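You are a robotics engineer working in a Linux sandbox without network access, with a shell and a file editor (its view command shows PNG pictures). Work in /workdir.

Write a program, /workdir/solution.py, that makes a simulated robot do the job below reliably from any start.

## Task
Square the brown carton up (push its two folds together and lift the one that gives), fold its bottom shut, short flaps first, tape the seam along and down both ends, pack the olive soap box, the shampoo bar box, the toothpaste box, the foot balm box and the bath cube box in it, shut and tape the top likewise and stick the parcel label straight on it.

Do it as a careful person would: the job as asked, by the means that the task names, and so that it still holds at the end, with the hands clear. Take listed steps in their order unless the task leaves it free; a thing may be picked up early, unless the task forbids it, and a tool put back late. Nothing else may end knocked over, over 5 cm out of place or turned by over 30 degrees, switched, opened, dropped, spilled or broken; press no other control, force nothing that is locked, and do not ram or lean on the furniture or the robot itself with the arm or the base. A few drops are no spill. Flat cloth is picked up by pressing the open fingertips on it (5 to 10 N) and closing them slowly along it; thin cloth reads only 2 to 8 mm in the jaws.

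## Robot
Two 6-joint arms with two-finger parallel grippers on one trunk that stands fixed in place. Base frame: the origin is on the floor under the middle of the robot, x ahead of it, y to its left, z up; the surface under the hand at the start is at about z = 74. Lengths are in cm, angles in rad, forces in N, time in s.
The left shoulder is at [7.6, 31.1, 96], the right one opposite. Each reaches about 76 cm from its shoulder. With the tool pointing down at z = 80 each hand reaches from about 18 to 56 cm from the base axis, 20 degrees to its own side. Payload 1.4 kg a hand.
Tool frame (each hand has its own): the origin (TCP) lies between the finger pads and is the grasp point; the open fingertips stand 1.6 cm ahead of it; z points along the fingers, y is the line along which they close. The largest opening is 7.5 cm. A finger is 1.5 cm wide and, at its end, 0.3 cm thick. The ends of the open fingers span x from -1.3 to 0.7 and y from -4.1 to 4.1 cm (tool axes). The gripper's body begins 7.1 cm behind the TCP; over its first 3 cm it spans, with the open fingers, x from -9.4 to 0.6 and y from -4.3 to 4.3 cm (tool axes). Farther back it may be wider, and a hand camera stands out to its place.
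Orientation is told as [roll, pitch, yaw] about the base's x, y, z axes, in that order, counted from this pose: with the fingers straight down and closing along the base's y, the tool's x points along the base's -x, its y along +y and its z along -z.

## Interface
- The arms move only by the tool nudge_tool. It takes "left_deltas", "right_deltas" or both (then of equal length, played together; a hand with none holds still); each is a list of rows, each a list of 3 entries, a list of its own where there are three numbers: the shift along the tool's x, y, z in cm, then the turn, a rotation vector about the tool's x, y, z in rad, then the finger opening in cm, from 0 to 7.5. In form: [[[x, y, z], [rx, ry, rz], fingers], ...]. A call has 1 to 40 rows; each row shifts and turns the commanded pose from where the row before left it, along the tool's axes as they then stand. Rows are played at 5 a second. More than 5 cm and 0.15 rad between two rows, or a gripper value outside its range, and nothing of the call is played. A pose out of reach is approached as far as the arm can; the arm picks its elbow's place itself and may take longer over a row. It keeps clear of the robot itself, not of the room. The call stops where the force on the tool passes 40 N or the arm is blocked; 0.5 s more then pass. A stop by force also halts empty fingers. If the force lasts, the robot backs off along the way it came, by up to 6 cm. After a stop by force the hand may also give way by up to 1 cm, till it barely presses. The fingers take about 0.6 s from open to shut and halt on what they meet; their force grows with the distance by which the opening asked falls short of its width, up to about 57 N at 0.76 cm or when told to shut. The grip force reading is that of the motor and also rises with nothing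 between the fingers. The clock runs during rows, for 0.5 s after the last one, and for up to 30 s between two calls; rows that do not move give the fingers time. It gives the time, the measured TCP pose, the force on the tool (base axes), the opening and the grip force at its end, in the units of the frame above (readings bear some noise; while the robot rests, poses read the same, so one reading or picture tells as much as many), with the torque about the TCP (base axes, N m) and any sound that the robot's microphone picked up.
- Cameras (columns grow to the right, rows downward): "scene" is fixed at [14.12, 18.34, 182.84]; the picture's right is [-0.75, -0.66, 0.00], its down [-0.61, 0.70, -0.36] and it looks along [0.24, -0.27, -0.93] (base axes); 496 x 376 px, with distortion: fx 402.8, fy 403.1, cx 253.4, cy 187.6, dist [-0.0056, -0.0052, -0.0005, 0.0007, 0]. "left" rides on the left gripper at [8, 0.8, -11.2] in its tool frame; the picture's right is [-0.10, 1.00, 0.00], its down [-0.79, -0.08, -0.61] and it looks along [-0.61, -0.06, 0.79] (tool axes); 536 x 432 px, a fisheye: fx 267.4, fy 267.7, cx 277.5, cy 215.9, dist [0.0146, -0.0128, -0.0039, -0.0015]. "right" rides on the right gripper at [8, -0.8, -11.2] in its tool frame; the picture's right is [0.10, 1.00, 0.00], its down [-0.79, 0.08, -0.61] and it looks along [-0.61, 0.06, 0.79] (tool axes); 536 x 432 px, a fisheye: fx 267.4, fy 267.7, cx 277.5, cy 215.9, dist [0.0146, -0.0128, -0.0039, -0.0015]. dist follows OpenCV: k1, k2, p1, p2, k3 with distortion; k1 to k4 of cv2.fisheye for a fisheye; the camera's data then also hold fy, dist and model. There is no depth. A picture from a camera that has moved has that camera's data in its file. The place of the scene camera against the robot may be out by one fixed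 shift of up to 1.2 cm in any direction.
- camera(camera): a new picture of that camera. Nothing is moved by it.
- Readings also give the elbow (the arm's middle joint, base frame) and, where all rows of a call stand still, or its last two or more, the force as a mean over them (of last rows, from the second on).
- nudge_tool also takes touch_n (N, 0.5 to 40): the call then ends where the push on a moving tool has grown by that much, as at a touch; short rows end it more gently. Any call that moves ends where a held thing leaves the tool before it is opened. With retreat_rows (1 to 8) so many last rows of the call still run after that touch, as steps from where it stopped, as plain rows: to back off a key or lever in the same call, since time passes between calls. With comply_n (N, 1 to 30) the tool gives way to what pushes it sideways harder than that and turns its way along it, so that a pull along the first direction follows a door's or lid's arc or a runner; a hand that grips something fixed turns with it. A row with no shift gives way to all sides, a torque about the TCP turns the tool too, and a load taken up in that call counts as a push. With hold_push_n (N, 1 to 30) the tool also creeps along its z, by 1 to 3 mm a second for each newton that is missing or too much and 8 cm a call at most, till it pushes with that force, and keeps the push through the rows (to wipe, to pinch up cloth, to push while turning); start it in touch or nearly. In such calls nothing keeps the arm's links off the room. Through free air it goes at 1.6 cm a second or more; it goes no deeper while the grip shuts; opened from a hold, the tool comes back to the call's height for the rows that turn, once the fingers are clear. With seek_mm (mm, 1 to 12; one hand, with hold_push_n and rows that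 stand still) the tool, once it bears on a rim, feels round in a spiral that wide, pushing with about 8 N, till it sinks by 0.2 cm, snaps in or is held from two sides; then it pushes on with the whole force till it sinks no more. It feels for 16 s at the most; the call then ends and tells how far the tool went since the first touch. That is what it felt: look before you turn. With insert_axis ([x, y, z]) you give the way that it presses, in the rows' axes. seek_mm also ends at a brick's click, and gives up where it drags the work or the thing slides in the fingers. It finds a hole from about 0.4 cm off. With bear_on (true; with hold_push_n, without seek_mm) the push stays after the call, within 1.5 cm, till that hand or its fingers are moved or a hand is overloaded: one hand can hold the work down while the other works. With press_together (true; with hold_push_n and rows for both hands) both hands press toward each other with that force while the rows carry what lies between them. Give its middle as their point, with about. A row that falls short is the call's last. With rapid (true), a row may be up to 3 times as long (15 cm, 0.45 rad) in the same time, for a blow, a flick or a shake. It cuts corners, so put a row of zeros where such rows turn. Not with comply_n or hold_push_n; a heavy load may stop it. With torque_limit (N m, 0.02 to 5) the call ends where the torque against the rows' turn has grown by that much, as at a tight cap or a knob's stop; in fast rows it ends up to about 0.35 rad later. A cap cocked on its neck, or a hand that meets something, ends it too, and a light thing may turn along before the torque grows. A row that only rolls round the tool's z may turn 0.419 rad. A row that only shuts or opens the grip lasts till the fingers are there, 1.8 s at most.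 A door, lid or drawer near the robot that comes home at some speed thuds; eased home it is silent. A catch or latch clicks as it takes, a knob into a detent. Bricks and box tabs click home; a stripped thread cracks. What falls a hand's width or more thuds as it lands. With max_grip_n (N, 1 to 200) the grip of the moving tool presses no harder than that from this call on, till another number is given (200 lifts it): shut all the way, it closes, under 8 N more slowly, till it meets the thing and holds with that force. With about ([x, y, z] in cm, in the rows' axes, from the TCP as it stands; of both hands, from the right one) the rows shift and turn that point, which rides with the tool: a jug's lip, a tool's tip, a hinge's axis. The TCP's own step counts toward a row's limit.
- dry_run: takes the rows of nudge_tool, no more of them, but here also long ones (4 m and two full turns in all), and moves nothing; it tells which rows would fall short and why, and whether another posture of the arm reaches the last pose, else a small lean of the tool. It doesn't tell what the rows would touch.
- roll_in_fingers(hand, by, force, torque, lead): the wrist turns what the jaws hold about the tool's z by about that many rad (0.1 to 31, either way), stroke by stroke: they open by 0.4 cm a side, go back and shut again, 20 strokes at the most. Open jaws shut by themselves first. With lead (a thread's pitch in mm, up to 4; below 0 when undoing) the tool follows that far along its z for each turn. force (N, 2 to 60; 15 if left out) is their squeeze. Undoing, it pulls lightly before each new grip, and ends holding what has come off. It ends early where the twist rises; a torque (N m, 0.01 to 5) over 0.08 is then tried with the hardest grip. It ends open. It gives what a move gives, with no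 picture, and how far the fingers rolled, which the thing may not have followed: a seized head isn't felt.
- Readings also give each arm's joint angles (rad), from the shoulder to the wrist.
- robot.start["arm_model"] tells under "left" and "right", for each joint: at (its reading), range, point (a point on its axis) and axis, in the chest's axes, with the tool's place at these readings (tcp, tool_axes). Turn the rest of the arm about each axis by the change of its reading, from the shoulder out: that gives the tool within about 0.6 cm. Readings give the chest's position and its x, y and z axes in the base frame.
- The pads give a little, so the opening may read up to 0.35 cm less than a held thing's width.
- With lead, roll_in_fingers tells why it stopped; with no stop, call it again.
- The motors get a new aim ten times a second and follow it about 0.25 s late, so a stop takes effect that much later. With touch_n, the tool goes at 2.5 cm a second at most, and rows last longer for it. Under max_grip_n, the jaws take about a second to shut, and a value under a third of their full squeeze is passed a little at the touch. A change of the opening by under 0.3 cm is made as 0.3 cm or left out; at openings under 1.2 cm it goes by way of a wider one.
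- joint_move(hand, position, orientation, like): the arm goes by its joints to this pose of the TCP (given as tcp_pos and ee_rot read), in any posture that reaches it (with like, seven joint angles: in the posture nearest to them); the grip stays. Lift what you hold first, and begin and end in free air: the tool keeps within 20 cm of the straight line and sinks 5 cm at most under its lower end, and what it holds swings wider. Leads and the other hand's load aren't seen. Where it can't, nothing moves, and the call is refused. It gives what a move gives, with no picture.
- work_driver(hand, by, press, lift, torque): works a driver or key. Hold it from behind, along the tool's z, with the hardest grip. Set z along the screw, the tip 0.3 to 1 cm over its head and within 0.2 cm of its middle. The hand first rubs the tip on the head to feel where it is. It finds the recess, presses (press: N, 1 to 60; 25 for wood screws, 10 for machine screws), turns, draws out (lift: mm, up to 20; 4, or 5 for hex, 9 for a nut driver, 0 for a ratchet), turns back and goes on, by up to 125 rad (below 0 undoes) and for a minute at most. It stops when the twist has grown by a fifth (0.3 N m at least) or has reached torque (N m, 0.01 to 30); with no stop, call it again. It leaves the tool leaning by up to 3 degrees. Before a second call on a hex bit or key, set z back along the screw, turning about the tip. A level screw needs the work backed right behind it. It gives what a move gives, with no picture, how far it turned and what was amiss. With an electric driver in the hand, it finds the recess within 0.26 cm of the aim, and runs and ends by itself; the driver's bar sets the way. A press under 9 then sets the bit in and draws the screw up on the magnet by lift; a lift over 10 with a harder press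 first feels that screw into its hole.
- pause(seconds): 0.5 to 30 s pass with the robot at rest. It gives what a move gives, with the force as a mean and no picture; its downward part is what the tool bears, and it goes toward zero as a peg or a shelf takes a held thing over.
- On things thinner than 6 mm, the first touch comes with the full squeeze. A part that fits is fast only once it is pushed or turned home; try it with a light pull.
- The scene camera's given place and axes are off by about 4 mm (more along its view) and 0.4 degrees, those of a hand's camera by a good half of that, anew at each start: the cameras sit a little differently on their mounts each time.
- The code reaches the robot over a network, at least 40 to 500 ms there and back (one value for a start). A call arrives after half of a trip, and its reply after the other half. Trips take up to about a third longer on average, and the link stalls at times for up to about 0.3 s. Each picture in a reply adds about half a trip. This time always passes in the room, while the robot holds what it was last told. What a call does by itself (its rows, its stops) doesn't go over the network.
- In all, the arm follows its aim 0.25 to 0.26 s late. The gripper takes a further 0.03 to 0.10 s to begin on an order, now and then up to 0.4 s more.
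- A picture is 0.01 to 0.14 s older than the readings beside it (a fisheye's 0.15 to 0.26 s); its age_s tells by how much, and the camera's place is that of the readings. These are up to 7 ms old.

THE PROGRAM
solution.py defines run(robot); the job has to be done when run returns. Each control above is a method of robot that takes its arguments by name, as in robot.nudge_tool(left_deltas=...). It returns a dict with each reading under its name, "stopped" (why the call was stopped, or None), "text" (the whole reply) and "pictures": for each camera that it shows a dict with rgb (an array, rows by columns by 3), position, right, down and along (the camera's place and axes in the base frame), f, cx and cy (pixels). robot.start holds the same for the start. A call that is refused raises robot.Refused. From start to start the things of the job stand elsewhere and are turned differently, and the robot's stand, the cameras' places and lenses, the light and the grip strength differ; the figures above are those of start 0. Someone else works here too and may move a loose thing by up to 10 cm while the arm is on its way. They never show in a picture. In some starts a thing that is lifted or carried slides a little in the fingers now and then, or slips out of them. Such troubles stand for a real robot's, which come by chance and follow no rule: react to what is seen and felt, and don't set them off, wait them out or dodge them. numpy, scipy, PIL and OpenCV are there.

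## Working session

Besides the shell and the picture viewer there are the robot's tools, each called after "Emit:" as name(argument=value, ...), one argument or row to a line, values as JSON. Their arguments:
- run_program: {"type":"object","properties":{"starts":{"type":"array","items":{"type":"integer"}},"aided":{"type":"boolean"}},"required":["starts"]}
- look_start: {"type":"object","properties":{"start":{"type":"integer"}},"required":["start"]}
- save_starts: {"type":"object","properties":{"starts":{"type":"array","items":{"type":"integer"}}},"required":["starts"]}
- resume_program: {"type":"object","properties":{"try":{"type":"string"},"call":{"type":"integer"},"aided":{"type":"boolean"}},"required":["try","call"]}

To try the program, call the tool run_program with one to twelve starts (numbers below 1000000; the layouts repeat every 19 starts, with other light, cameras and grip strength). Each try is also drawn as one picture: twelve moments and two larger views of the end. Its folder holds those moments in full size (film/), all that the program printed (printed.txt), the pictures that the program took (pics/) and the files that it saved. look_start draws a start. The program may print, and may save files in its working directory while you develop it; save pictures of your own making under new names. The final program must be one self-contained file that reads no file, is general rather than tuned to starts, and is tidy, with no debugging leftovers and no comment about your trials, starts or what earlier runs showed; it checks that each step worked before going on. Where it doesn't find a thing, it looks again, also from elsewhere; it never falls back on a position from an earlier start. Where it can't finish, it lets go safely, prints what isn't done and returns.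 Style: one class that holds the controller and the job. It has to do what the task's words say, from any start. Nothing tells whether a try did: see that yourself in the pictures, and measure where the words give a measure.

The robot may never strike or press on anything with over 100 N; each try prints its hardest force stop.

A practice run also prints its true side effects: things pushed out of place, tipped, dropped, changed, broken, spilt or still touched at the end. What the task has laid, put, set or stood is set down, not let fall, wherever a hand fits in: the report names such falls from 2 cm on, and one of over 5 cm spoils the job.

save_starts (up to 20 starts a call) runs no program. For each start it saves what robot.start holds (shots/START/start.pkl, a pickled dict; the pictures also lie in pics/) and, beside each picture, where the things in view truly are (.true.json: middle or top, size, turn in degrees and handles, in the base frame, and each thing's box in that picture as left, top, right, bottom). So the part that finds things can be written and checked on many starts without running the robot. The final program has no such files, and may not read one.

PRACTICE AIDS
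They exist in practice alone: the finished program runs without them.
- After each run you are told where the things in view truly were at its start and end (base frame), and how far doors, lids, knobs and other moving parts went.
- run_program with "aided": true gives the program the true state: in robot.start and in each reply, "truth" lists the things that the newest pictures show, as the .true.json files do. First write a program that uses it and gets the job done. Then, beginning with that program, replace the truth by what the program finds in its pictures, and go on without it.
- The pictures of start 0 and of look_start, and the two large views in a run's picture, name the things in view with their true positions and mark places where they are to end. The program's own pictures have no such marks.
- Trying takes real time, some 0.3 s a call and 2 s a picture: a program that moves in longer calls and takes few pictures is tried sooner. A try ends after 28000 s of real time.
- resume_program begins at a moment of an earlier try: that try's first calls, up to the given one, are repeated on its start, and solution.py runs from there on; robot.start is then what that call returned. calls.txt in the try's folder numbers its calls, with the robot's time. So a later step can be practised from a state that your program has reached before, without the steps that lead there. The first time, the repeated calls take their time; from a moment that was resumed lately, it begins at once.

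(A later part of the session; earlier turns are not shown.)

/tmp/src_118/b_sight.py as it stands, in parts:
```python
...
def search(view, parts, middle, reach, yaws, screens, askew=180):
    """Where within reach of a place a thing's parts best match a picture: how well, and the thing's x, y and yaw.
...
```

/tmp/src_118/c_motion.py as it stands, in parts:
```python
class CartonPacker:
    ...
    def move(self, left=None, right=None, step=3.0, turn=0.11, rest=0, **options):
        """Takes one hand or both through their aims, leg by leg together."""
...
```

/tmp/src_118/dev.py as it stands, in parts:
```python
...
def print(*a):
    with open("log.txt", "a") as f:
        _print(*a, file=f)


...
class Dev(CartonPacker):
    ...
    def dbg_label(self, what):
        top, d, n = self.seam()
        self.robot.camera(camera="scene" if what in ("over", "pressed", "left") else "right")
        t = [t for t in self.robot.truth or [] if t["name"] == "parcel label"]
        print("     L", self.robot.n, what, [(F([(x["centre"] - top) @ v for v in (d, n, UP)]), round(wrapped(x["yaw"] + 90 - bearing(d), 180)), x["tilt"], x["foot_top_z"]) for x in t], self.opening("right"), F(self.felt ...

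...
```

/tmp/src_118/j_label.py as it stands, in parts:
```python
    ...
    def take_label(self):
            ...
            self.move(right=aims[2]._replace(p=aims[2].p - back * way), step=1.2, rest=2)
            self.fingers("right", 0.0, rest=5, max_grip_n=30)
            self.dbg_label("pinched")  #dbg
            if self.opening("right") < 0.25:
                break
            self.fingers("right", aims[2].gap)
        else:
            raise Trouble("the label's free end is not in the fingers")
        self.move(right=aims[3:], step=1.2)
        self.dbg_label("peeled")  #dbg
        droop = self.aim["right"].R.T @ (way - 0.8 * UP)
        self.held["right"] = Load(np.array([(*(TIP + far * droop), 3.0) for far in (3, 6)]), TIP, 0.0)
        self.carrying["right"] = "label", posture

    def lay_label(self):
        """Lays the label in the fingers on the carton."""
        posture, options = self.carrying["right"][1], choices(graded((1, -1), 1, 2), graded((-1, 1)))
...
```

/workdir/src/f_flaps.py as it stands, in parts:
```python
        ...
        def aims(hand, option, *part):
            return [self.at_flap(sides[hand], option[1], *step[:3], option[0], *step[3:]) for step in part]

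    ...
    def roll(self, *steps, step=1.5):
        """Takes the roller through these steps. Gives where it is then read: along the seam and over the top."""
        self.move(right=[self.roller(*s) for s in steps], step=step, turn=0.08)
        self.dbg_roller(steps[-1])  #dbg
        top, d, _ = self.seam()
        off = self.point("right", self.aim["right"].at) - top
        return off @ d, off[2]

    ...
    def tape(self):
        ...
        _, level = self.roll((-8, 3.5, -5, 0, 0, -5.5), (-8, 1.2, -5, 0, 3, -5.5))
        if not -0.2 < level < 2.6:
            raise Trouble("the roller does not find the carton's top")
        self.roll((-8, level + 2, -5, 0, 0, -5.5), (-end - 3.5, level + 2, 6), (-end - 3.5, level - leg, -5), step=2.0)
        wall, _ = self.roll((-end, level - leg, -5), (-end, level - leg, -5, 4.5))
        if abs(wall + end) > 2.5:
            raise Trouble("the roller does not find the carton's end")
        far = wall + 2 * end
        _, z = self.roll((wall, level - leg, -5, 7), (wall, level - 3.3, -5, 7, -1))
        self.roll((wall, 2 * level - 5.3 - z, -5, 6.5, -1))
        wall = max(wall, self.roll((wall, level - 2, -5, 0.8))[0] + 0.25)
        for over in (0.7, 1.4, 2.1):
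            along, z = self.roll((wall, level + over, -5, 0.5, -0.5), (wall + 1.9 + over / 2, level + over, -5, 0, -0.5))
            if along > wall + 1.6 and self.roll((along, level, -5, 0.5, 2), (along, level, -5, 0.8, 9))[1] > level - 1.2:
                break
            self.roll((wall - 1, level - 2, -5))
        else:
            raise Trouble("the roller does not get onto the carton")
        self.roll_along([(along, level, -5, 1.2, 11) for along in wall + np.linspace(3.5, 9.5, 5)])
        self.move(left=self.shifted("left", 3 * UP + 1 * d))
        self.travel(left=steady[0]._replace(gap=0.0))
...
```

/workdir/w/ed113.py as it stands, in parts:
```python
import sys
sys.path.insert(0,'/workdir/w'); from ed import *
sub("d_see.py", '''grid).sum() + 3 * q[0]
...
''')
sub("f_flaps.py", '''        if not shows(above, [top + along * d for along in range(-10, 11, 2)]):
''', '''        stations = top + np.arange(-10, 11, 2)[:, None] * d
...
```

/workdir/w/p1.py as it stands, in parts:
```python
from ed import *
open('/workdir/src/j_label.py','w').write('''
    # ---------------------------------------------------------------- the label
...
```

```bash
cd /workdir; sed -n '/    def move/,/    def route/p' src/c_motion.py; grep -h -o "a move fell short.*" runs/1[01]*_start*/log.txt | cut -c1-190 | sort | uniq -c | sort -rn | head -20
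```

```text
    def move(self, left=None, right=None, step=3.0, turn=0.11, rest=0, **options):
        """Takes one hand or both through their aims, leg by leg together."""
        paths = {hand: self.completed(hand, path) for hand, path in (("left", left), ("right", right))
                 if path is not None}
        legs = max(len(path) for path in paths.values()) - 1
        counts = np.ones(legs, int)
        for hand, path in paths.items():
            path += [path[-1]] * (legs + 1 - len(path))
            poses = [self.sent[hand]] + [self.command(hand, aim) for aim in path[1:]]
            for k, (a, b) in enumerate(zip(poses, poses[1:])):
                size = max(np.linalg.norm(b[0] - a[0]) / step, np.linalg.norm(rotvec(a[1].T @ b[1])) / turn)
                counts[k] = max(counts[k], int(np.ceil(size - 1e-6)))
        rows = {}
        for hand, path in paths.items():
            aims = [self.between(a, b, (k + 1) / n) for a, b, n in zip(path, path[1:], counts) for k in range(n)]
            rows[hand] = [(aim, self.command(hand, aim)) for aim in aims + [aims[-1]] * rest]
            if min(self.reach(hand, *zip(*(pose for _, pose in rows[hand]))), self.solved(hand, aims)[1].min()) < -0.005:
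                raise Trouble(f"the {hand} arm does not reach far enough")
        for first in range(0, int(counts.sum()) + rest, 40):
            if self.play({hand: r[first:first + 40] for hand, r in rows.items()}, options):
                return False
        return True

    def play(self, rows, options):
        """One call of the robot. Tells whether it ended early."""
        deltas = {}
        for hand, steps in rows.items():
            p, R = self.sent[hand]
            deltas[hand + "_deltas"] = []
            for aim, (next_p, next_R) in steps:
                shift, twist = R.T @ (next_p - p), rotvec(R.T @ next_R)
                shift *= min(1.0, 4.95 / max(np.linalg.norm(shift), 1e-9))
                twist *= min(1.0, 0.149 / max(np.linalg.norm(twist), 1e-9))
                deltas[hand + "_deltas"].append([shift.tolist(), twist.tolist(), min(float(aim.gap), 7.5)])
                p, R = p + R @ shift, R @ Rotation.from_rotvec(twist).as_matrix()
            self.aim[hand], self.sent[hand] = steps[-1][0], (p, R)
        self.last = self.robot.nudge_tool(**deltas, **options)
        short, stop = re.search(r".*out of reach.*", self.last["text"]), self.last["stopped"] or ""
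        lost = [(hand, self.carrying[hand][0]) for hand in SIDE if self.carrying[hand] and f"({hand} hand): the held" in stop]
        for hand, _ in lost:
            self.held[hand] = self.carrying[hand] = None
        self.body_margin += 0.7 * bool(short and "body" in short.group())
        for hand in SIDE if stop else rows if short else ():
            self.start_afresh(hand)
        if lost or short:
            raise Trouble(f"the {lost[0][1]} has slipped out of the fingers" if lost else "a move fell short: " + short.group())
        return bool(stop)

    def wait(self, seconds):
        self.last = self.robot.pause(seconds=seconds)

    def fingers(self, hand, gap, rest=3, **options):
        self.move(**{hand: self.aim[hand]._replace(gap=gap)}, rest=rest, **options)

    def come_down(self, hand):
        """Makes up for the height that the joints' friction has left a hand short of its aim."""
        high = self.pose(hand)[0][2] - self.aim[hand].p[2]
        if high > 0.6:
            with contextlib.suppress(Trouble):
                self.move(**{hand: self.shifted(hand, -min(high, 1.5) * UP)})
            print("      came down", F([high, self.pose(hand)[0][2] - self.aim[hand].p[2] - min(high, 1.5)], 2))  #dbg

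    def shifted(self, hand, by, gap=None):
        """The present aim, shifted and without its push."""
        return Aim(self.aim[hand].p + by, self.aim[hand].R, gap)

    # ---------------------------------------------------------------- keeping clear of things

    def tool_balls(self, hand, gap=None):
        load = self.held[hand]
        if load:
            return np.vstack([hand_balls(self.opening(hand)), load.balls])
        return hand_balls(self.aim[hand].gap if gap is None else gap)

    @contextlib.contextmanager
    def unloaded(self, hand):
        """For planning how to set down what a hand holds."""
        load, self.held[hand] = self.held[hand], None
        try:
            yield
        finally:
            self.held[hand] = load

    def solved(self, hand, aims):
        """The joint angles for these aims, and how far they are from any limit."""
        return inverse_kinematics(self.arms[hand], np.array([aim.p for aim in aims]), np.array([aim.R for aim in aims]))

    @staticmethod
    def reach(hand, places, axes):
        """How far from any limit these commands keep."""
        return inverse_kinematics(AS_READ[hand], np.array(places), np.array(axes))[1].min()

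    def joints(self, hand):
        return self.solved(hand, [self.aim[hand]])[0][0]

    def arms_apart(self, hand, q, other_q, gap=None, other_gap=None):
        mine, my_radii = arm_balls(self.arms[hand], q, self.tool_balls(hand, gap))
        its, its_radii = arm_balls(self.arms[OTHER[hand]], other_q, self.tool_balls(OTHER[hand], other_gap))
        squares = (dot(mine, mine)[..., :, None] + dot(its, its)[..., None, :]
                   - 2 * mine @ np.swapaxes(its, -1, -2))
        return (np.sqrt(np.maximum(squares, 0)) - my_radii[:, None] - its_radii).min((-1, -2)) - 1.5

    def clearance(self, hand, q, gap=None, ignore=()):
        """The least distance of the arm at these joint angles from the table, the things and the robot."""
        tool = self.tool_balls(hand, gap)
        (centres, radii), read = arm_balls(self.arms[hand], q, tool), arm_balls(AS_READ[hand], q, tool)[0]
        distance = np.minimum.reduce([block_distance(block, read) for block in BODY]) - self.body_margin
        if "table" not in ignore:
            distance = np.minimum(distance, centres[..., 2] - TABLE)
        for name, blocks in self.blocks.items():
            if name not in ignore:
                for block in blocks:
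                    distance = np.minimum(distance, block_distance(block, centres))
        least = (distance - radii).min(-1)
        own = np.linalg.norm(read[..., 13:, None, :] - read[..., None, :8, :], axis=-1)
        least = np.minimum(least, (own - radii[13:, None] - radii[:8]).min((-1, -2)) + 1.0)
        least = np.minimum(least, (np.linalg.norm(read[..., 10:, :] - SHOULDERS[hand], axis=-1) - radii[10:]).min(-1) - 7.0)
        if "arm" not in ignore:
            least = np.minimum(least, self.arms_apart(hand, q, self.joints(OTHER[hand]), gap))
        return least

    def rate(self, hand, aims, ignore=(), gap=None):
        """How well the arm reaches all these aims (rad), and how clear it keeps there (cm)."""
        q, margins = self.solved(hand, aims)
        reach = margins.min()
        if len(q) > 1 and np.abs(np.diff(q[:, 3:], axis=0)).max() > 2.0:
            reach = -1.0
        if reach < 0.02:
            return reach, -99.0
        if any(aim.push is not None for aim in aims):
            reach = min(reach, self.reach(hand, *zip(*(self.command(hand, aim) for aim in aims))))
        return reach, self.clearance(hand, q, aims[0].gap if gap is None else gap, ignore).min()

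    def ranked(self, hand, plan, options, ignore=(), need=0.3, enough=2.5, count=1):
        """The options whose aims, as `plan` gives them, cost least, are well reached and keep clear."""
        found = []
        for cost, option in options:
            if len(found) == count and -cost <= found[-1][0]:
                break
            aims = plan(hand, *option)
            reach, clear = self.rate(hand, aims, ignore)
            if reach > 0.03 and clear >= need:
                found.append((-cost - 4 * max(0.25 - reach, 0) - 0.5 * max(enough - clear, 0), option, aims))
                found = sorted(found, key=lambda f: -f[0])[:count]
        return found

    def choose(self, hands, plan, options, what, **rules):
        """The best hand and option."""
        found = [(score, hand, option) for hand in hands
                 for score, option, _ in self.ranked(hand, plan, options, **rules)]
        if not found:
            raise NoWay(f"there is no way to {what}")
        print("   choose", what, re.sub(r"np.float64.([-0-9]+(.[0-9]{1,2})?)[0-9]*.", r"\1", str(found)))  #dbg
        return max(found, key=lambda f: f[0])[1:]

    def choose_pair(self, plan, options, what, ignore=(), count=12, **rules):
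        """An option for each hand, such that the arms keep apart while they go through them together."""
        options = options if isinstance(options, dict) else dict.fromkeys(SIDE, options)
        found = {hand: [(score, option, self.solved(hand, aims)[0], aims[0].gap) for score, option, aims in
                        self.ranked(hand, plan, options[hand], (*ignore, "arm"), count=count, **rules)] for hand in SIDE}
        best, best_score = None, -np.inf
        for left, right in itertools.product(found["left"], found["right"]):
            if left[0] + right[0] > best_score:
                apart = self.arms_apart("left", left[2], right[2], left[3], right[3]).min()
                score = left[0] + right[0] - 0.5 * max(2.0 - apart, 0)
                if apart > 0 and score > best_score:
                    best, best_score = {"left": left[1], "right": right[1]}, score
        if not best:
            raise NoWay(f"there is no way to {what}")
        print("   pair", what, round(best_score, 2), best, [F(self.rate(h, plan(h, *best[h]), (*ignore, "arm")), 2) for h in SIDE])  #dbg
        return best

    def route(self, hand, goal, gap, ignore):
      5 a move fell short: right hand out of reach, approached as far as the arm can: row 1 (row 1: the arm would meet the robot's body; short by 0.7 cm and 0.0 rad).
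      5 a move fell short: right hand out of reach, approached as far as the arm can: row 1 (row 1: the arm would meet the robot's body; short by 0.7 cm and 0.0 rad) | None | play < play < move < ta
      3 a move fell short: right hand out of reach, approached as far as the arm can: row 1 (row 1: the arm would meet the robot's body; short by 1.0 cm and 0.0 rad).
      3 a move fell short: right hand out of reach, approached as far as the arm can: row 1 (row 1: the arm would meet the robot's body; short by 1.0 cm and 0.0 rad) | None | play < play < move < ta
      3 a move fell short: right hand out of reach, approached as far as the arm can: row 1 (row 1: the arm would meet the robot's body; short by 0.9 cm and 0.0 rad).
      3 a move fell short: right hand out of reach, approached as far as the arm can: row 1 (row 1: the arm would meet the robot's body; short by 0.9 cm and 0.0 rad) | None | play < play < move < ta
      3 a move fell short: right hand out of reach, approached as far as the arm can: row 1 (row 1: the arm would meet the robot's body; short by 0.8 cm and 0.0 rad).
      3 a move fell short: right hand out of reach, approached as far as the arm can: row 1 (row 1: the arm would meet the robot's body; short by 0.8 cm and 0.0 rad) | None | play < play < move < ta
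      1 a move fell short: right hand out of reach, approached as far as the arm can: row 9 (row 9: the arm would meet the robot's body; short by 0.5 cm and 0.0 rad).
      1 a move fell short: right hand out of reach, approached as far as the arm can: row 9 (row 9: the arm would meet the robot's body; short by 0.5 cm and 0.0 rad) | None | play < play < move < ta
      1 a move fell short: right hand out of reach, approached as far as the arm can: row 32 (row 32: the arm would meet the robot's body; short by 0.4 cm and 0.017 rad).
      1 a move fell short: right hand out of reach, approached as far as the arm can: row 32 (row 32: the arm would meet the robot's body; short by 0.4 cm and 0.017 rad) | None | play < play < move 
      1 a move fell short: right hand out of reach, approached as far as the arm can: row 2 (row 2: the arm would meet the robot's body; short by 0.8 cm and 0.0 rad).
      1 a move fell short: right hand out of reach, approached as far as the arm can: row 2 (row 2: the arm would meet the robot's body; short by 0.8 cm and 0.0 rad) | None | play < play < move < ro
      1 a move fell short: right hand out of reach, approached as far as the arm can: row 2 (row 2: the arm would meet the robot's body; short by 0.5 cm and 0.035 rad).
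      1 a move fell short: right hand out of reach, approached as far as the arm can: row 2 (row 2: the arm would meet the robot's body; short by 0.5 cm and 0.035 rad) | None | play < play < move < 
      1 a move fell short: right hand out of reach, approached as far as the arm can: row 2 (row 2: the arm would meet the robot's body; short by 0.4 cm and 0.035 rad).
      1 a move fell short: right hand out of reach, approached as far as the arm can: row 2 (row 2: the arm would meet the robot's body; short by 0.4 cm and 0.035 rad) | None | play < play < move < 
      1 a move fell short: right hand out of reach, approached as far as the arm can: row 2 (row 2: the arm would meet the robot's body; short by 0.4 cm and 0.017 rad).
      1 a move fell short: right hand out of reach, approached as far as the arm can: row 2 (row 2: the arm would meet the robot's body; short by 0.4 cm and 0.017 rad) | None | play < play < move < 
```

```bash
cd /workdir; sed -n '/^== fold1/,/^== tape1/p' runs/119_start415/log.txt | cut -c1-170 | grep -v "^       r:\|^  T" | head -120
```

```text
== fold1 call 176 t=509
   cpu 93
   find[177s] gun 0.72/0.99/(-0.0) (53 -48 34) at (53.1 -47.6 34.2)
   find[179h] gun 0.00/0.90/(0.5) (53 -48 34) err (0.1 0.0 0.2)
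   choose hold the flaps down [(-0.0, 'left', (30,))]
      still (1.00 0.26)
       l: e=(-0.6 0.7 -0.4) f=(0.7 -0.3 -16.3) g=5.52 
  R188 (-8.0 4.0 -5.0) -> (-8.3 0.2 4.0) f (-0.0 -0.2 0.2)   
      roller (0 0 25 49 50 50 50 31 0 12 46 48 47 45 43 42 26) (0.1 0.1 0.0 0.0 0.3 0.2 0.3 0.3 0.3) seam (-0.00 0.26 -0.33)
  R191 (-8.0 1.2 -5.0 0.0 3.0 -5.5) -> (-8.0 -5.2 1.2) f (-0.1 -0.8 -2.3) [34.8, -14.5, 87.1] -32.0 
  R192 (-16.5 -5.8 -5.0) -> (-16.6 0.3 -5.5) f (0.1 0.2 -0.5) [34.8, -14.5, 87.1] -32.0 
  R193 (-13.0 -5.8 -5.0 4.5) -> (-12.8 0.2 -5.7) f (4.2 -0.4 0.0) [34.7, -14.5, 87.2] -32.0 
  R194 (-12.8 -2.1 -5.0 7.0 -1.0) -> (-11.0 0.2 -1.5) f (6.0 -0.1 -0.4) [33.6, -13.7, 87.6] -33.0  heard: rip
  R195 (-12.8 -1.4 -5.0 6.5 -1.0) -> (-10.9 0.4 -0.6) f (5.4 -0.1 -0.7) [33.6, -13.7, 87.6] -33.0 
  R196 (-12.8 -0.8 -5.0 0.8) -> (-12.1 0.2 -0.6) f (0.3 -0.3 -0.3) [34.0, -14.0, 87.4] -33.0 
  R197 (-9.6 1.9 -5.0 0.0 -0.5) -> (-10.3 0.6 2.3) f (0.1 -0.2 0.0) [34.1, -14.1, 87.4] -33.0 
  R198 (-12.9 -0.8 -5.0) -> (-12.8 0.3 -0.6) f (-0.0 -0.4 -0.2) [34.2, -14.2, 87.3] -33.0 
  R199 (-9.3 2.6 -5.0 0.0 -0.5) -> (-9.6 0.3 2.8) f (-0.1 -0.5 0.5) [34.2, -14.2, 87.3] -33.0 
  R200 (-9.6 1.2 -5.0 0.8 9.0) -> (-9.2 -0.1 1.1) f (0.6 -0.0 -8.9) [34.7, -14.4, 87.1] -33.0  heard: snap, rip
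  R201 (-8.4 1.2 -5.0 1.2 11.0) -> (-8.3 -0.0 1.0) f (1.1 -0.3 -10.7) [34.7, -14.4, 87.1] -33.0 
  R202 (-6.9 1.2 -5.0 1.2 11.0) -> (-6.9 0.2 1.0) f (1.0 -1.0 -10.2) [34.7, -14.4, 87.1] -33.0  heard: rip
  R203 (-5.4 1.2 -5.0 1.2 11.0) -> (-5.4 0.1 1.1) f (1.0 -1.1 -10.2) [34.7, -14.4, 87.1] -33.0  heard: rip
  R204 (-3.9 1.2 -5.0 1.2 11.0) -> (-3.9 0.0 1.0) f (1.0 -1.0 -10.1) [34.7, -14.4, 87.1] -33.0  heard: rip
  R205 (-2.4 1.2 -5.0 1.2 11.0) -> (-2.5 -0.0 1.0) f (1.0 -1.0 -10.1) [34.7, -14.4, 87.1] -33.0 
       l: e=(-0.4 0.7 -0.1) f=(0.5 -2.6 -17.0) g=0.0 
  R209 (-0.9 1.2 -1.0 1.2 11.0) -> (-0.5 -0.1 1.0) f (0.9 -0.7 -10.4) [34.7, -14.4, 87.1] -33.0  heard: rip
  R210 (0.5 1.2 4.0 1.2 11.0) -> (1.2 -0.0 1.0) f (0.8 -0.6 -10.5) [34.7, -14.4, 87.1] -33.0  heard: rip
  R211 (2.0 1.2 10.0 1.2 11.0) -> (2.6 0.0 1.0) f (0.8 -0.7 -10.5) [34.7, -14.4, 87.1] -33.0  heard: rip
  R212 (3.4 1.2 17.0 1.2 10.5) -> (4.2 0.1 1.1) f (0.6 -0.2 -10.5) [34.7, -14.4, 87.1] -33.0  heard: rip
  R213 (4.8 1.2 24.0 1.2 10.0) -> (5.5 0.1 1.2) f (0.5 0.1 -10.2) [34.7, -14.4, 87.1] -33.0 
  R214 (6.3 1.2 31.0 1.2 9.5) -> (7.0 0.4 1.2) f (0.6 -0.2 -9.2) [34.7, -14.4, 87.1] -33.0  heard: rip
  R215 (7.7 1.2 39.0 1.2 9.0) -> (8.7 0.2 1.2) f (0.0 0.3 -9.3) [34.7, -14.4, 87.1] -33.0  heard: rip
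  R216 (9.3 1.2 46.0 1.0 7.0) -> (10.1 0.1 1.2) f (0.1 0.2 -7.3) [34.7, -14.4, 87.1] -33.0  heard: rip
  R217 (10.9 1.2 46.0 1.0 7.0) -> (11.3 -0.2 1.2) f (0.8 -0.4 -6.9) [34.7, -14.4, 87.1] -33.0 
  R218 (11.7 1.2 46.0 1.0 7.0) -> (14.2 -0.6 -1.5) f (-0.4 -0.1 -3.0) [34.7, -14.4, 87.1] -33.0 
   !! near right -1.4 robot in roll<tape<tape_shut
  R219 (14.2 -1.4 46.0) -> (14.4 0.1 -1.5) f (-0.5 0.2 0.3) [34.7, -14.4, 87.1] -33.0 
   !! near right -1.0 robot in roll<tape<tape_shut
  R220 (12.7 -1.4 46.0 -3.0 0.8) -> (12.7 0.0 -1.4) f (-2.7 -0.1 -0.6) [34.7, -14.4, 87.1] -33.0  heard: rip
   !! near right -0.0 robot in roll<tape<tape_shut
  R221 (12.7 -1.2 46.0 -5.0 0.9) -> (12.5 0.1 -1.4) f (-3.9 -1.3 0.1) [34.7, -14.4, 87.1] -33.0 
   !! near right -0.1 robot in roll<tape<tape_shut
  R222 (12.7 -3.3 46.0 -5.0 0.9) -> (12.5 0.0 -3.0) f (-5.2 0.4 -1.4) [34.7, -14.4, 87.1] -33.0  heard: rip
   !! near right -0.1 robot in roll<tape<tape_shut
  R223 (12.7 -6.4 46.0 -5.0 0.9) -> (12.6 0.1 -6.1) f (-5.5 0.7 -1.5) [34.7, -14.4, 87.1] -33.0  heard: rip
   !! near right -0.1 robot in roll<tape<tape_shut
  R224 (14.2 -5.8 38.0) -> (14.5 0.3 -5.9) f (0.3 -0.8 0.3) [34.7, -14.4, 87.1] -33.0 
  R225 (15.7 -4.9 30.5) -> (16.0 0.4 -4.9) f (0.5 -1.4 0.9) [34.7, -14.4, 87.1] -33.0 
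  R226 (17.7 -4.3 27.5) -> (18.0 0.4 -4.1) f (0.0 -0.7 0.1) [34.7, -14.4, 87.1] -33.0 
  R227 (19.7 -3.7 24.5) -> (20.0 0.5 -3.5) f (0.2 -1.4 0.6) [34.7, -14.4, 87.1] -33.0 
  R228 (21.7 -3.1 21.5) -> (22.0 0.4 -2.8) f (-0.1 -0.6 -0.1) [34.7, -14.4, 87.1] -33.0  heard: snap
   laid[236] gun (53 -48 34) err (0.4 0.0 0.2)
      top 1 (0.98 0.45)
   SEE[238] (38.7 -7.3 87.1) yaw -32 sh 91 fl (90 40 90 57) agree 0.97 sup 0.63 (1.10 0.63 1.00 1.05 1.05 1.10 1.08) | err (-0.4 0.2) yaw 1.2 sh 0.0  [34.7, -14.4, 87.1] 
      tape (0.71 0.95 0.94 0.94 0.93 0.92 0.92 0.90 0.89 0.86 0.85) (0.34 0.57 0.56 0.55 0.54 0.52 0.53 0.51 0.49 0.48 0.47)
      tape (1.06 1.06 1.06) (0.67 0.67 0.65)
      tape (0.35 0.56 0.61) (-0.01 0.19 0.24)
!! TROUBLE tape1 243 the tape does not lie along the seam and down both ends | None | tape_shut < attempt
Trouble: the tape does not lie along the seam and down both ends.
      top 1 (0.98 0.44)
   SEE[247] (38.7 -7.3 87.1) yaw -32 sh 91 fl (90 40 90 57) agree 0.97 sup 0.63 (1.12 0.63 1.00 1.06 1.05 1.10 1.07) | err (-0.4 0.2) yaw 1.2 sh 0.0  [34.7, -14.4, 87.1] 
   find[247s] gun 0.00/0.99/(-0.0) (53 -48 34) at (52.8 -47.6 33.7)
   find[247s] olive s 0.00/0.94/(0.0) (52 50 -156) err (-0.5 0.4 0.7)
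   find[247s] shampoo 0.00/0.91/(0.0) (42 43 115) err (-0.4 0.4 -0.6)
   find[247s] toothpa 0.00/1.00/(0.0) (57 40 11) err (-0.5 0.4 0.4)
   find[247s] foot ba 0.00/0.86/(-0.0) (37 22 101) err (-0.2 0.1 0.9)
   find[247s] bath cu 0.00/0.88/(-0.0) (46 29 86) err (-0.1 0.4 0.1)
   choose fold a long flap [(-1.42, 'left', (-5, (0, 60, 45)))]
      slip ['(1.10)']
      flap 249 (-3.2 6.5 0.6 0.1) bbf=91 rbf=96 fbf=90 lbf=99 [34.7, -14.4, 87.1]
      flap 250 (9.9 6.4 -0.1 -0.3) bbf=91 rbf=96 fbf=90 lbf=99 [34.7, -14.4, 87.1]
      flap 251 (23.6 6.0 0.4 0.1) bbf=91 rbf=96 fbf=90 lbf=99 [34.7, -14.4, 87.1]
      flap 252 (38.9 6.2 0.1 -0.5) bbf=91 rbf=96 fbf=90 lbf=99 [34.7, -14.4, 87.1]
      flap 253 (56.7 5.7 -0.1 -0.3) bbf=91 rbf=96 fbf=90 lbf=99 [34.7, -14.4, 87.1]
      flap 254 (75.4 5.5 0.2 0.0) bbf=91 rbf=96 fbf=90 lbf=99 [34.7, -14.4, 87.1]
       l: e=(-0.5 0.7 -0.9) f=(0.3 -0.2 -14.9) g=0.0 
   choose fold a long flap [(-0.21, 'right', (-5, (100, 70, 0)))]
      slip ['(0.02)']
      flap 257 (-0.6 6.7 -2.1 -0.0) bbf=91 rbf=96 fbf=90 lbf=99 [34.7, -14.5, 87.1]
      flap 258 (11.1 6.6 -1.0 0.5) bbf=91 rbf=96 fbf=90 lbf=99 [34.7, -14.5, 87.1]
      flap 259 (22.5 6.7 -0.5 0.1) bbf=91 rbf=96 fbf=90 lbf=99 [34.7, -14.5, 87.1]
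      flap 260 (33.8 6.7 -0.9 -0.8) bbf=91 rbf=96 fbf=90 lbf=99 [34.7, -14.5, 87.1]
      flap 261 (46.3 5.9 -0.2 -0.1) bbf=91 rbf=96 fbf=90 lbf=99 [34.7, -14.5, 87.1]
      flap 262 (57.9 6.1 0.1 -0.3) bbf=91 rbf=96 fbf=90 lbf=99 [34.7, -14.5, 87.1]
      flap 263 (70.7 5.7 -0.2 -0.4) bbf=91 fbf=90 rbf=96 lbf=99 [34.7, -14.5, 87.1]
      flap 264 (83.9 5.5 0.2 -0.0) bbf=91 fbf=90 rbf=96 lbf=99 [34.7, -14.5, 87.1]
      top 1 (0.98 0.44)
   SEE[269] (38.8 -7.1 87.1) yaw -32 sh 90 fl (90 40 90 57) agree 0.96 sup 0.63 (1.11 0.63 0.99 1.05 1.03 1.09 1.07) | err (-0.4 0.2) yaw 1.3 sh 0.0  [34.8, -14.2, 87.1] 
   find[270s] gun 0.73/0.99/(-0.0) (53 -48 34) at (52.8 -47.6 33.7)
   find[272h] gun 0.00/0.91/(0.5) (53 -48 34) err (0.1 -0.0 -0.4)
   choose hold the flaps down [(-0.0, 'left', (30,))]
      still (1.00 0.26)
       l: e=(-2.1 1.7 -0.4) f=(3.4 -1.9 -19.9) g=5.58 
  R282 (-8.0 4.0 -5.0) -> (-8.3 0.2 3.9) f (0.0 -0.4 0.4)   
      roller (0 0 0 39 49 49 49 47 5 0 17 7 0 0 0 0 0) (0.3 0.3 0.3 0.2) seam (0.10 0.17 -0.12)
  R285 (-8.0 1.2 -5.0 0.0 3.0 -5.5) -> (-8.0 -5.4 1.2) f (-0.0 -0.5 -2.5) [34.7, -14.6, 87.1] -33.0 
  R286 (-16.5 -5.8 -5.0) -> (-16.5 -0.1 -5.7) f (0.0 0.6 -0.3) [34.7, -14.6, 87.1] -33.0 
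  R287 (-13.0 -5.8 -5.0 4.5) -> (-12.9 0.3 -5.7) f (4.3 -0.9 0.3) [34.5, -14.4, 87.2] -33.0 
  R288 (-12.9 -2.1 -5.0 7.0 -1.0) -> (-10.9 0.0 -1.5) f (5.9 0.8 -0.7) [33.1, -13.2, 87.7] -34.0  heard: rip
  R289 (-12.9 -1.5 -5.0 6.5 -1.0) -> (-10.9 0.0 -1.1) f (5.3 0.1 0.1) [33.1, -13.2, 87.7] -34.0 
  R290 (-12.9 -0.8 -5.0 0.8) -> (-12.1 0.3 -0.5) f (0.3 -0.3 -0.3) [33.4, -13.6, 87.6] -34.0 
  R291 (-9.6 1.9 -5.0 0.0 -0.5) -> (-10.9 0.6 2.4) f (0.5 -0.1 -0.2) [33.5, -13.8, 87.5] -34.0 
  R292 (-12.9 -0.8 -5.0) -> (-12.9 0.3 -0.5) f (0.0 0.1 -0.6) [33.6, -13.9, 87.5] -33.0 
  R293 (-9.3 2.6 -5.0 0.0 -0.5) -> (-9.3 0.3 2.9) f (-0.3 -0.1 0.2) [33.6, -13.9, 87.5] -33.0 
  R294 (-9.3 1.2 -5.0 0.8 9.0) -> (-8.6 -0.1 1.1) f (0.5 -0.3 -8.8) [34.3, -14.6, 87.1] -33.0  heard: snap, rip
  R295 (-8.4 1.2 -5.0 1.2 11.0) -> (-7.8 -0.2 1.0) f (1.0 -0.2 -10.7) [34.3, -14.6, 87.1] -33.0  heard: rip
  R296 (-6.9 1.2 -5.0 1.2 11.0) -> (-6.9 0.1 1.0) f (1.1 -0.7 -10.4) [34.3, -14.6, 87.1] -33.0 
  R297 (-5.4 1.2 -5.0 1.2 11.0) -> (-5.6 0.2 1.0) f (1.0 -1.2 -10.0) [34.3, -14.6, 87.1] -33.0  heard: rip
  R298 (-3.9 1.2 -5.0 1.2 11.0) -> (-4.1 -0.0 1.0) f (1.1 -0.7 -10.1) [34.3, -14.6, 87.1] -33.0  heard: rip
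  R299 (-2.4 1.2 -5.0 1.2 11.0) -> (-2.3 -0.1 1.0) f (1.0 -0.6 -10.2) [34.3, -14.6, 87.1] -33.0  heard: rip
       l: e=(-0.3 1.0 -0.1) f=(-0.3 -1.7 -16.7) g=0.0 
  R303 (-0.9 1.2 -1.0 1.2 11.0) -> (-0.4 -0.2 1.0) f (0.9 -0.4 -10.6) [34.4, -14.4, 87.1] -33.0  heard: rip
  R304 (0.5 1.2 4.0 1.2 11.0) -> (1.2 0.0 1.0) f (0.8 -0.7 -10.4) [34.4, -14.4, 87.1] -33.0 
  R305 (1.9 1.2 10.0 1.2 11.0) -> (2.6 0.1 1.0) f (0.8 -0.6 -10.5) [34.4, -14.4, 87.1] -33.0  heard: rip
  R306 (3.3 1.2 17.0 1.2 10.5) -> (4.0 0.2 1.1) f (0.8 -0.5 -10.1) [34.4, -14.4, 87.1] -33.0  heard: rip
  R307 (4.7 1.2 24.0 1.2 10.0) -> (5.5 0.2 1.1) f (0.7 -0.6 -9.7) [34.4, -14.4, 87.1] -33.0  heard: rip
  R308 (6.2 1.2 31.0 1.2 9.5) -> (7.0 0.2 1.2) f (0.6 -0.2 -9.4) [34.4, -14.4, 87.1] -33.0 
  R309 (7.6 1.2 39.0 1.2 9.0) -> (8.4 0.1 1.2) f (0.2 0.2 -9.3) [34.4, -14.4, 87.1] -33.0  heard: rip
  R310 (9.2 1.2 46.0 1.0 7.0) -> (9.7 -0.1 1.2) f (0.3 0.1 -6.8) [34.4, -14.4, 87.1] -33.0  heard: rip
  R311 (10.8 1.2 46.0 1.0 7.0) -> (11.2 -0.1 1.2) f (0.9 -0.6 -6.7) [34.4, -14.4, 87.1] -33.0 
```

```bash
cd /workdir; cat > w/s53.py <<'EOF'
import glob,re
for d in sorted(glob.glob('/workdir/runs/1[01][189]_start*')):
    try: L=open(d+'/log.txt').read().splitlines()
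    except: continue
    R=[(i,l) for i,l in enumerate(L) if re.match(r'  R\d+ ',l)]
    starts=[k for k,(i,l) in enumerate(R) if re.search(r'-5.0 4.5\)',l)]
    out=[]
    for k in starts:
        seg=[l for _,l in R[k:k+12]]
        z=[float(m.group(1)) for l in seg[:4] if (m:=re.search(r', ([\d.]+)\] ',l))]
        al=[float(re.search(r'-> \((\S+)',l).group(1)) for l in seg[:4]]
        n=next((j for j,l in enumerate(seg) if ' 0.8 9.0)' in l),-1)
        snap=[j for j,l in enumerate(seg) if 'snap' in l]
        nxt=[l for l in L[R[k][0]:R[k][0]+110] if l.startswith('!! TROUBLE') or l.startswith('== ')]
        out.append(f"[dz {max(z)-z[0] if z else -1:.1f} da {al[1]-al[0]:.1f}/{al[3]-al[0]:.1f} n{n}{' SNAP' if snap else ''}{' T' if nxt and nxt[0][0]=='!' else ''}]")
    print(d[-12:],*out)
EOF
python3 w/s53.py
```

```text
101_start302 [dz 0.1 da 0.3/-0.2 n5] [dz 0.0 da 0.2/-0.3 n5 SNAP T]
101_start317 [dz 0.0 da 0.5/-0.2 n5]
101_start319
101_start329 [dz 0.2 da 0.4/-0.3 n5] [dz 0.0 da 0.3/-0.2 n5 SNAP]
101_start333 [dz 0.2 da 1.1/0.4 n5] [dz 0.0 da 0.4/-0.3 n5 SNAP]
101_start336 [dz 0.1 da 0.3/-0.3 n5] [dz 0.0 da 0.3/-0.3 n5 SNAP]
101_start337 [dz 0.1 da 0.4/-0.2 n5 T] [dz 0.1 da 0.3/-0.3 n5] [dz 0.0 da 0.4/-0.2 n5 SNAP]
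101_start338
101_start339 [dz 0.4 da 1.6/0.8 n5] [dz 0.0 da 0.3/-0.3 n5 SNAP]
101_start341 [dz 0.1 da 0.4/-0.3 n5] [dz 0.0 da 0.3/-0.4 n5 SNAP]
101_start347 [dz 0.1 da 0.5/-0.2 n5] [dz 0.0 da 0.5/-0.2 n5 SNAP]
101_start349 [dz 0.1 da 0.3/-0.3 n5] [dz 0.0 da 0.4/-0.3 n5 SNAP]
108_start319
108_start338
108_start350 [dz 0.1 da 0.5/-0.3 n5] [dz 0.0 da 0.4/-0.2 n5 SNAP]
108_start352 [dz 0.4 da 1.6/1.0 n7 T] [dz 0.5 da 2.0/1.0 n7 SNAP T] [dz 0.5 da 2.0/0.9 n7 SNAP T] [dz 0.5 da 2.0/0.9 n7 SNAP T] [dz 0.4 da 1.8/0.8 n7 SNAP T]
108_start355 [dz 0.0 da 0.3/-0.3 n5] [dz 0.0 da 0.3/-0.3 n5 SNAP]
108_start356 [dz 0.1 da 0.5/-0.3 n5] [dz 0.0 da 0.5/-0.3 n5 SNAP]
108_start357
108_start358 [dz 0.4 da 1.7/0.8 n7] [dz 0.0 da 0.4/-0.2 n5 SNAP T]
108_start361 [dz 0.1 da 0.4/-0.3 n5] [dz 0.0 da 0.4/-0.3 n5 SNAP]
108_start362 [dz 0.1 da 0.4/-0.4 n5] [dz 0.0 da 0.4/-0.3 n5 SNAP]
108_start363 [dz 0.1 da 0.4/-0.2 n5] [dz 0.0 da 0.4/-0.2 n5 SNAP]
108_start364 [dz 0.1 da 0.4/-0.3 n5] [dz 0.0 da 0.4/-0.3 n5 SNAP]
109_start338 [dz 0.1 da 0.5/-0.3 n5 T] [dz 0.1 da 0.3/-0.4 n5]
109_start352 [dz 0.5 da 1.9/0.7 n7] [dz 0.0 da 0.4/-0.2 n5 SNAP]
109_start357 [dz 0.1 da 0.5/-0.3 n5] [dz 0.0 da 0.5/-0.3 n5 SNAP]
109_start365 [dz 0.1 da 0.5/-0.3 n5] [dz 0.0 da 0.4/-0.3 n5 SNAP]
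109_start367 [dz 0.2 da 0.5/-0.4 n5]
109_start368 [dz 0.1 da 0.4/-0.3 n5] [dz 0.0 da 0.3/-0.4 n5 SNAP]
109_start370 [dz 0.1 da 0.4/-0.3 n5] [dz 0.0 da 0.3/-0.4 n5 SNAP]
109_start372 [dz 0.1 da 0.3/-0.3 n5] [dz 0.0 da 0.3/-0.3 n5 SNAP]
109_start373 [dz 0.1 da 0.3/-0.2 n5] [dz 0.0 da 0.4/-0.2 n5 SNAP]
109_start376 [dz 0.1 da 0.5/-0.2 n5 T] [dz 0.1 da 0.5/-0.3 n5 T] [dz 0.1 da 0.4/-0.3 n5 T] [dz 0.1 da 0.5/-0.5 n5] [dz 0.0 da 0.3/-0.3 n5 SNAP]
109_start378 [dz 0.1 da 0.4/-0.2 n5] [dz 0.0 da 0.4/-0.3 n5 SNAP]
109_start379 [dz 0.1 da 0.4/-0.3 n5]
111_start380 [dz 0.1 da 0.5/-0.3 n5] [dz 0.0 da 0.5/-0.2 n5 SNAP]
111_start381 [dz 0.1 da 0.4/-0.3 n5] [dz 0.0 da 0.4/-0.3 n5 SNAP]
111_start382 [dz 0.1 da 0.5/-0.3 n5] [dz 0.0 da 0.5/-0.2 n5 SNAP]
111_start383 [dz 0.1 da 0.4/-0.4 n5] [dz 0.0 da 0.5/-0.3 n5 SNAP]
111_start384 [dz 0.2 da 0.5/-0.2 n5] [dz 0.0 da 0.4/-0.2 n5 SNAP]
111_start385 [dz 0.0 da 0.4/-0.3 n5 T] [dz 0.0 da 0.4/-0.2 n5] [dz 0.0 da 0.4/-0.3 n5 SNAP]
111_start386
111_start387 [dz 0.1 da 0.4/-0.3 n5]
111_start388 [dz 0.1 da 0.5/-0.3 n5] [dz 0.0 da 0.3/-0.3 n5 SNAP]
111_start389 [dz 0.1 da 0.4/-0.3 n5] [dz 0.0 da 0.3/-0.2 n5 SNAP]
111_start390 [dz 0.4 da 1.3/0.3 n5] [dz 0.0 da 0.5/-0.3 n5 SNAP]
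111_start395 [dz 0.1 da 0.6/-0.2 n5]
119_start404 [dz 0.1 da 0.4/-0.2 n5] [dz 0.0 da 0.4/-0.2 n5 SNAP]
119_start407 [dz 0.1 da 0.4/-0.2 n5] [dz 0.0 da 0.4/-0.1 n5 SNAP]
119_start412 [dz 0.1 da 0.2/-0.4 n5] [dz 0.0 da 0.2/-0.4 n5 SNAP]
119_start413 [dz 0.1 da 0.5/-0.4 n5] [dz 0.0 da 0.5/-0.3 n5 SNAP]
119_start414 [dz 0.1 da 0.5/-0.4 n5] [dz 0.0 da 0.5/-0.4 n5 SNAP]
119_start415 [dz 0.4 da 1.8/0.7 n7 SNAP T] [dz 0.5 da 2.0/0.8 n7 SNAP T] [dz 0.6 da 2.1/0.9 n7 SNAP] [dz 0.0 da 0.5/-0.2 n5 SNAP]
119_start416 [dz 0.1 da 0.2/-0.3 n5] [dz 0.0 da 0.3/-0.3 n5 SNAP]
119_start417 [dz 0.1 da 0.5/-0.3 n5] [dz 0.0 da 0.4/-0.3 n5 SNAP]
119_start418 [dz 0.1 da 0.5/-0.3 n5] [dz 0.0 da 0.5/-0.3 n5 SNAP]
119_start419 [dz 0.1 da 0.5/-0.3 n5] [dz 0.0 da 0.4/-0.3 n5 SNAP]
119_start420 [dz 0.1 da 0.4/-0.3 n5] [dz 0.0 da 0.4/-0.2 n5 SNAP]
119_start421 [dz 0.1 da 0.5/-0.3 n5] [dz 0.0 da 0.4/-0.3 n5 SNAP]
```

```bash
cd /workdir; sed -n '/^== fold2/,/^== tape2/p' runs/119_start416/log.txt | cut -c1-150 | grep "^  R\|tape (" | cut -c1-140 | sed -n '1,14p;33,50p'
```

```text
  R456 (-8.0 4.0 -5.0) -> (-7.9 -0.0 4.1) f (0.1 0.4 -0.2) [44.3, -0.2, 79.2] -35.0 
  R459 (-8.0 1.2 -5.0 0.0 3.0 -5.5) -> (-8.4 -5.2 1.3) f (0.2 -0.2 -2.8) [44.3, -0.2, 79.2] -35.0 
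  R460 (-16.5 -5.7 -5.0) -> (-16.5 0.2 -5.5) f (0.2 0.7 -0.4) [44.3, -0.2, 79.2] -35.0 
  R461 (-13.0 -5.7 -5.0 4.5) -> (-12.9 0.2 -5.6) f (4.4 -0.3 0.1) [44.3, -0.2, 79.2] -35.0  heard: rip
  R462 (-12.9 -2.0 -5.0 7.0 -1.0) -> (-12.6 0.3 -2.0) f (6.8 -0.5 1.4) [44.3, -0.2, 79.2] -35.0  heard: snap, rip
  R463 (-12.9 -0.8 -5.0 6.5 -1.0) -> (-12.7 0.4 -0.7) f (6.2 -0.5 1.5) [44.3, -0.2, 79.2] -35.0  heard: rip
  R464 (-12.9 -0.7 -5.0 0.8) -> (-13.2 0.3 -0.8) f (0.9 -0.6 0.7) [44.3, -0.2, 79.2] -35.0 
  R465 (-10.6 2.0 -5.0 0.0 -0.5) -> (-10.6 0.4 2.3) f (-0.0 0.1 0.1) [44.3, -0.2, 79.2] -35.0 
  R466 (-10.6 1.3 -5.0 0.8 9.0) -> (-9.9 -0.1 1.1) f (0.6 0.2 -8.7) [44.3, -0.2, 79.2] -35.0  heard: rip
  R467 (-9.4 1.3 -5.0 1.2 11.0) -> (-8.8 -0.1 1.1) f (1.0 -0.1 -10.5) [44.3, -0.2, 79.2] -35.0  heard: rip
  R468 (-7.9 1.3 -5.0 1.2 11.0) -> (-8.0 0.2 1.1) f (1.2 -0.3 -10.4) [44.3, -0.2, 79.2] -35.0 
  R469 (-6.4 1.3 -5.0 1.2 11.0) -> (-6.6 0.3 1.1) f (1.2 -0.7 -10.1) [44.3, -0.2, 79.2] -35.0  heard: rip
  R470 (-4.9 1.3 -5.0 1.2 11.0) -> (-5.0 0.2 1.1) f (1.2 -0.8 -9.9) [44.3, -0.2, 79.2] -35.0  heard: rip
  R471 (-3.4 1.3 -5.0 1.2 11.0) -> (-3.6 0.2 1.2) f (1.2 -0.7 -9.9) [44.3, -0.2, 79.2] -35.0  heard: rip
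  R493 (19.8 -3.5 24.5) -> (19.9 0.6 -3.6) f (0.8 -2.0 1.9) [44.3, -0.2, 79.2] -35.0 
  R494 (21.8 -2.9 21.5) -> (22.0 0.5 -3.1) f (0.4 -1.5 1.6) [44.3, -0.2, 79.2] -35.0  heard: snap
      tape (0.96 0.96 0.95 0.95 0.95 0.93 0.93 0.91 0.91 0.89 0.87) (0.56 0.56 0.55 0.54 0.54 0.52 0.53 0.51 0.51 0.49 0.48)
      tape (1.00 0.97 0.98) (0.64 0.60 0.60)
      tape (0.82 0.79 0.76) (0.40 0.37 0.34)
```

```bash
cd /workdir; cat > w/ed114.py <<'EOF'
import sys
sys.path.insert(0,'/workdir/w'); from ed import *
sub("f_flaps.py", '''        _, z = self.roll((wall, level - leg, -5, 7), (wall, level - 3.3, -5, 7, -1))
        self.roll((wall, 2 * level - 5.3 - z, -5, 6.5, -1))
        wall = max(wall, self.roll((wall, level - 2, -5, 0.8))[0] + 0.25)
        for over in (0.7, 1.4, 2.1):
''', '''        along, z = self.roll((wall, level - leg, -5, 7), (wall, level - 3.3, -5, 7, -1))
        tipped = np.clip(0.85 * (along - wall - 0.6), 0, 1.5)  # how far this end has risen as the carton gives way
        self.roll((wall, 2 * level - 5.3 - z + tipped, -5, 6.5, -1))
        wall = max(wall, self.roll((wall, level - 2 + 0.7 * tipped, -5, 0.8))[0] + 0.25)
        for over in np.array([0.7, 1.4, 2.1]) + 0.7 * tipped:
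''')
sub("j_label.py", '''        self.move(right=aims[3:], step=1.2)
        self.dbg_label("peeled")  #dbg
''', '')
sub("j_label.py", '''        self.carrying["right"] = "label", posture
''', '''        self.carrying["right"] = "label", posture
        self.move(right=aims[3:], step=1.2)
        self.dbg_label("peeled")  #dbg
''')
EOF
w/py ed114.py; printf '\ndef run(robot):\n    stages(robot, "tape1")\n' > w/e62.py; python3 build.py w/e62.py runs/119_start415/state_fold1.pkl
```

```text
resume at call (176, 'fold1')
```

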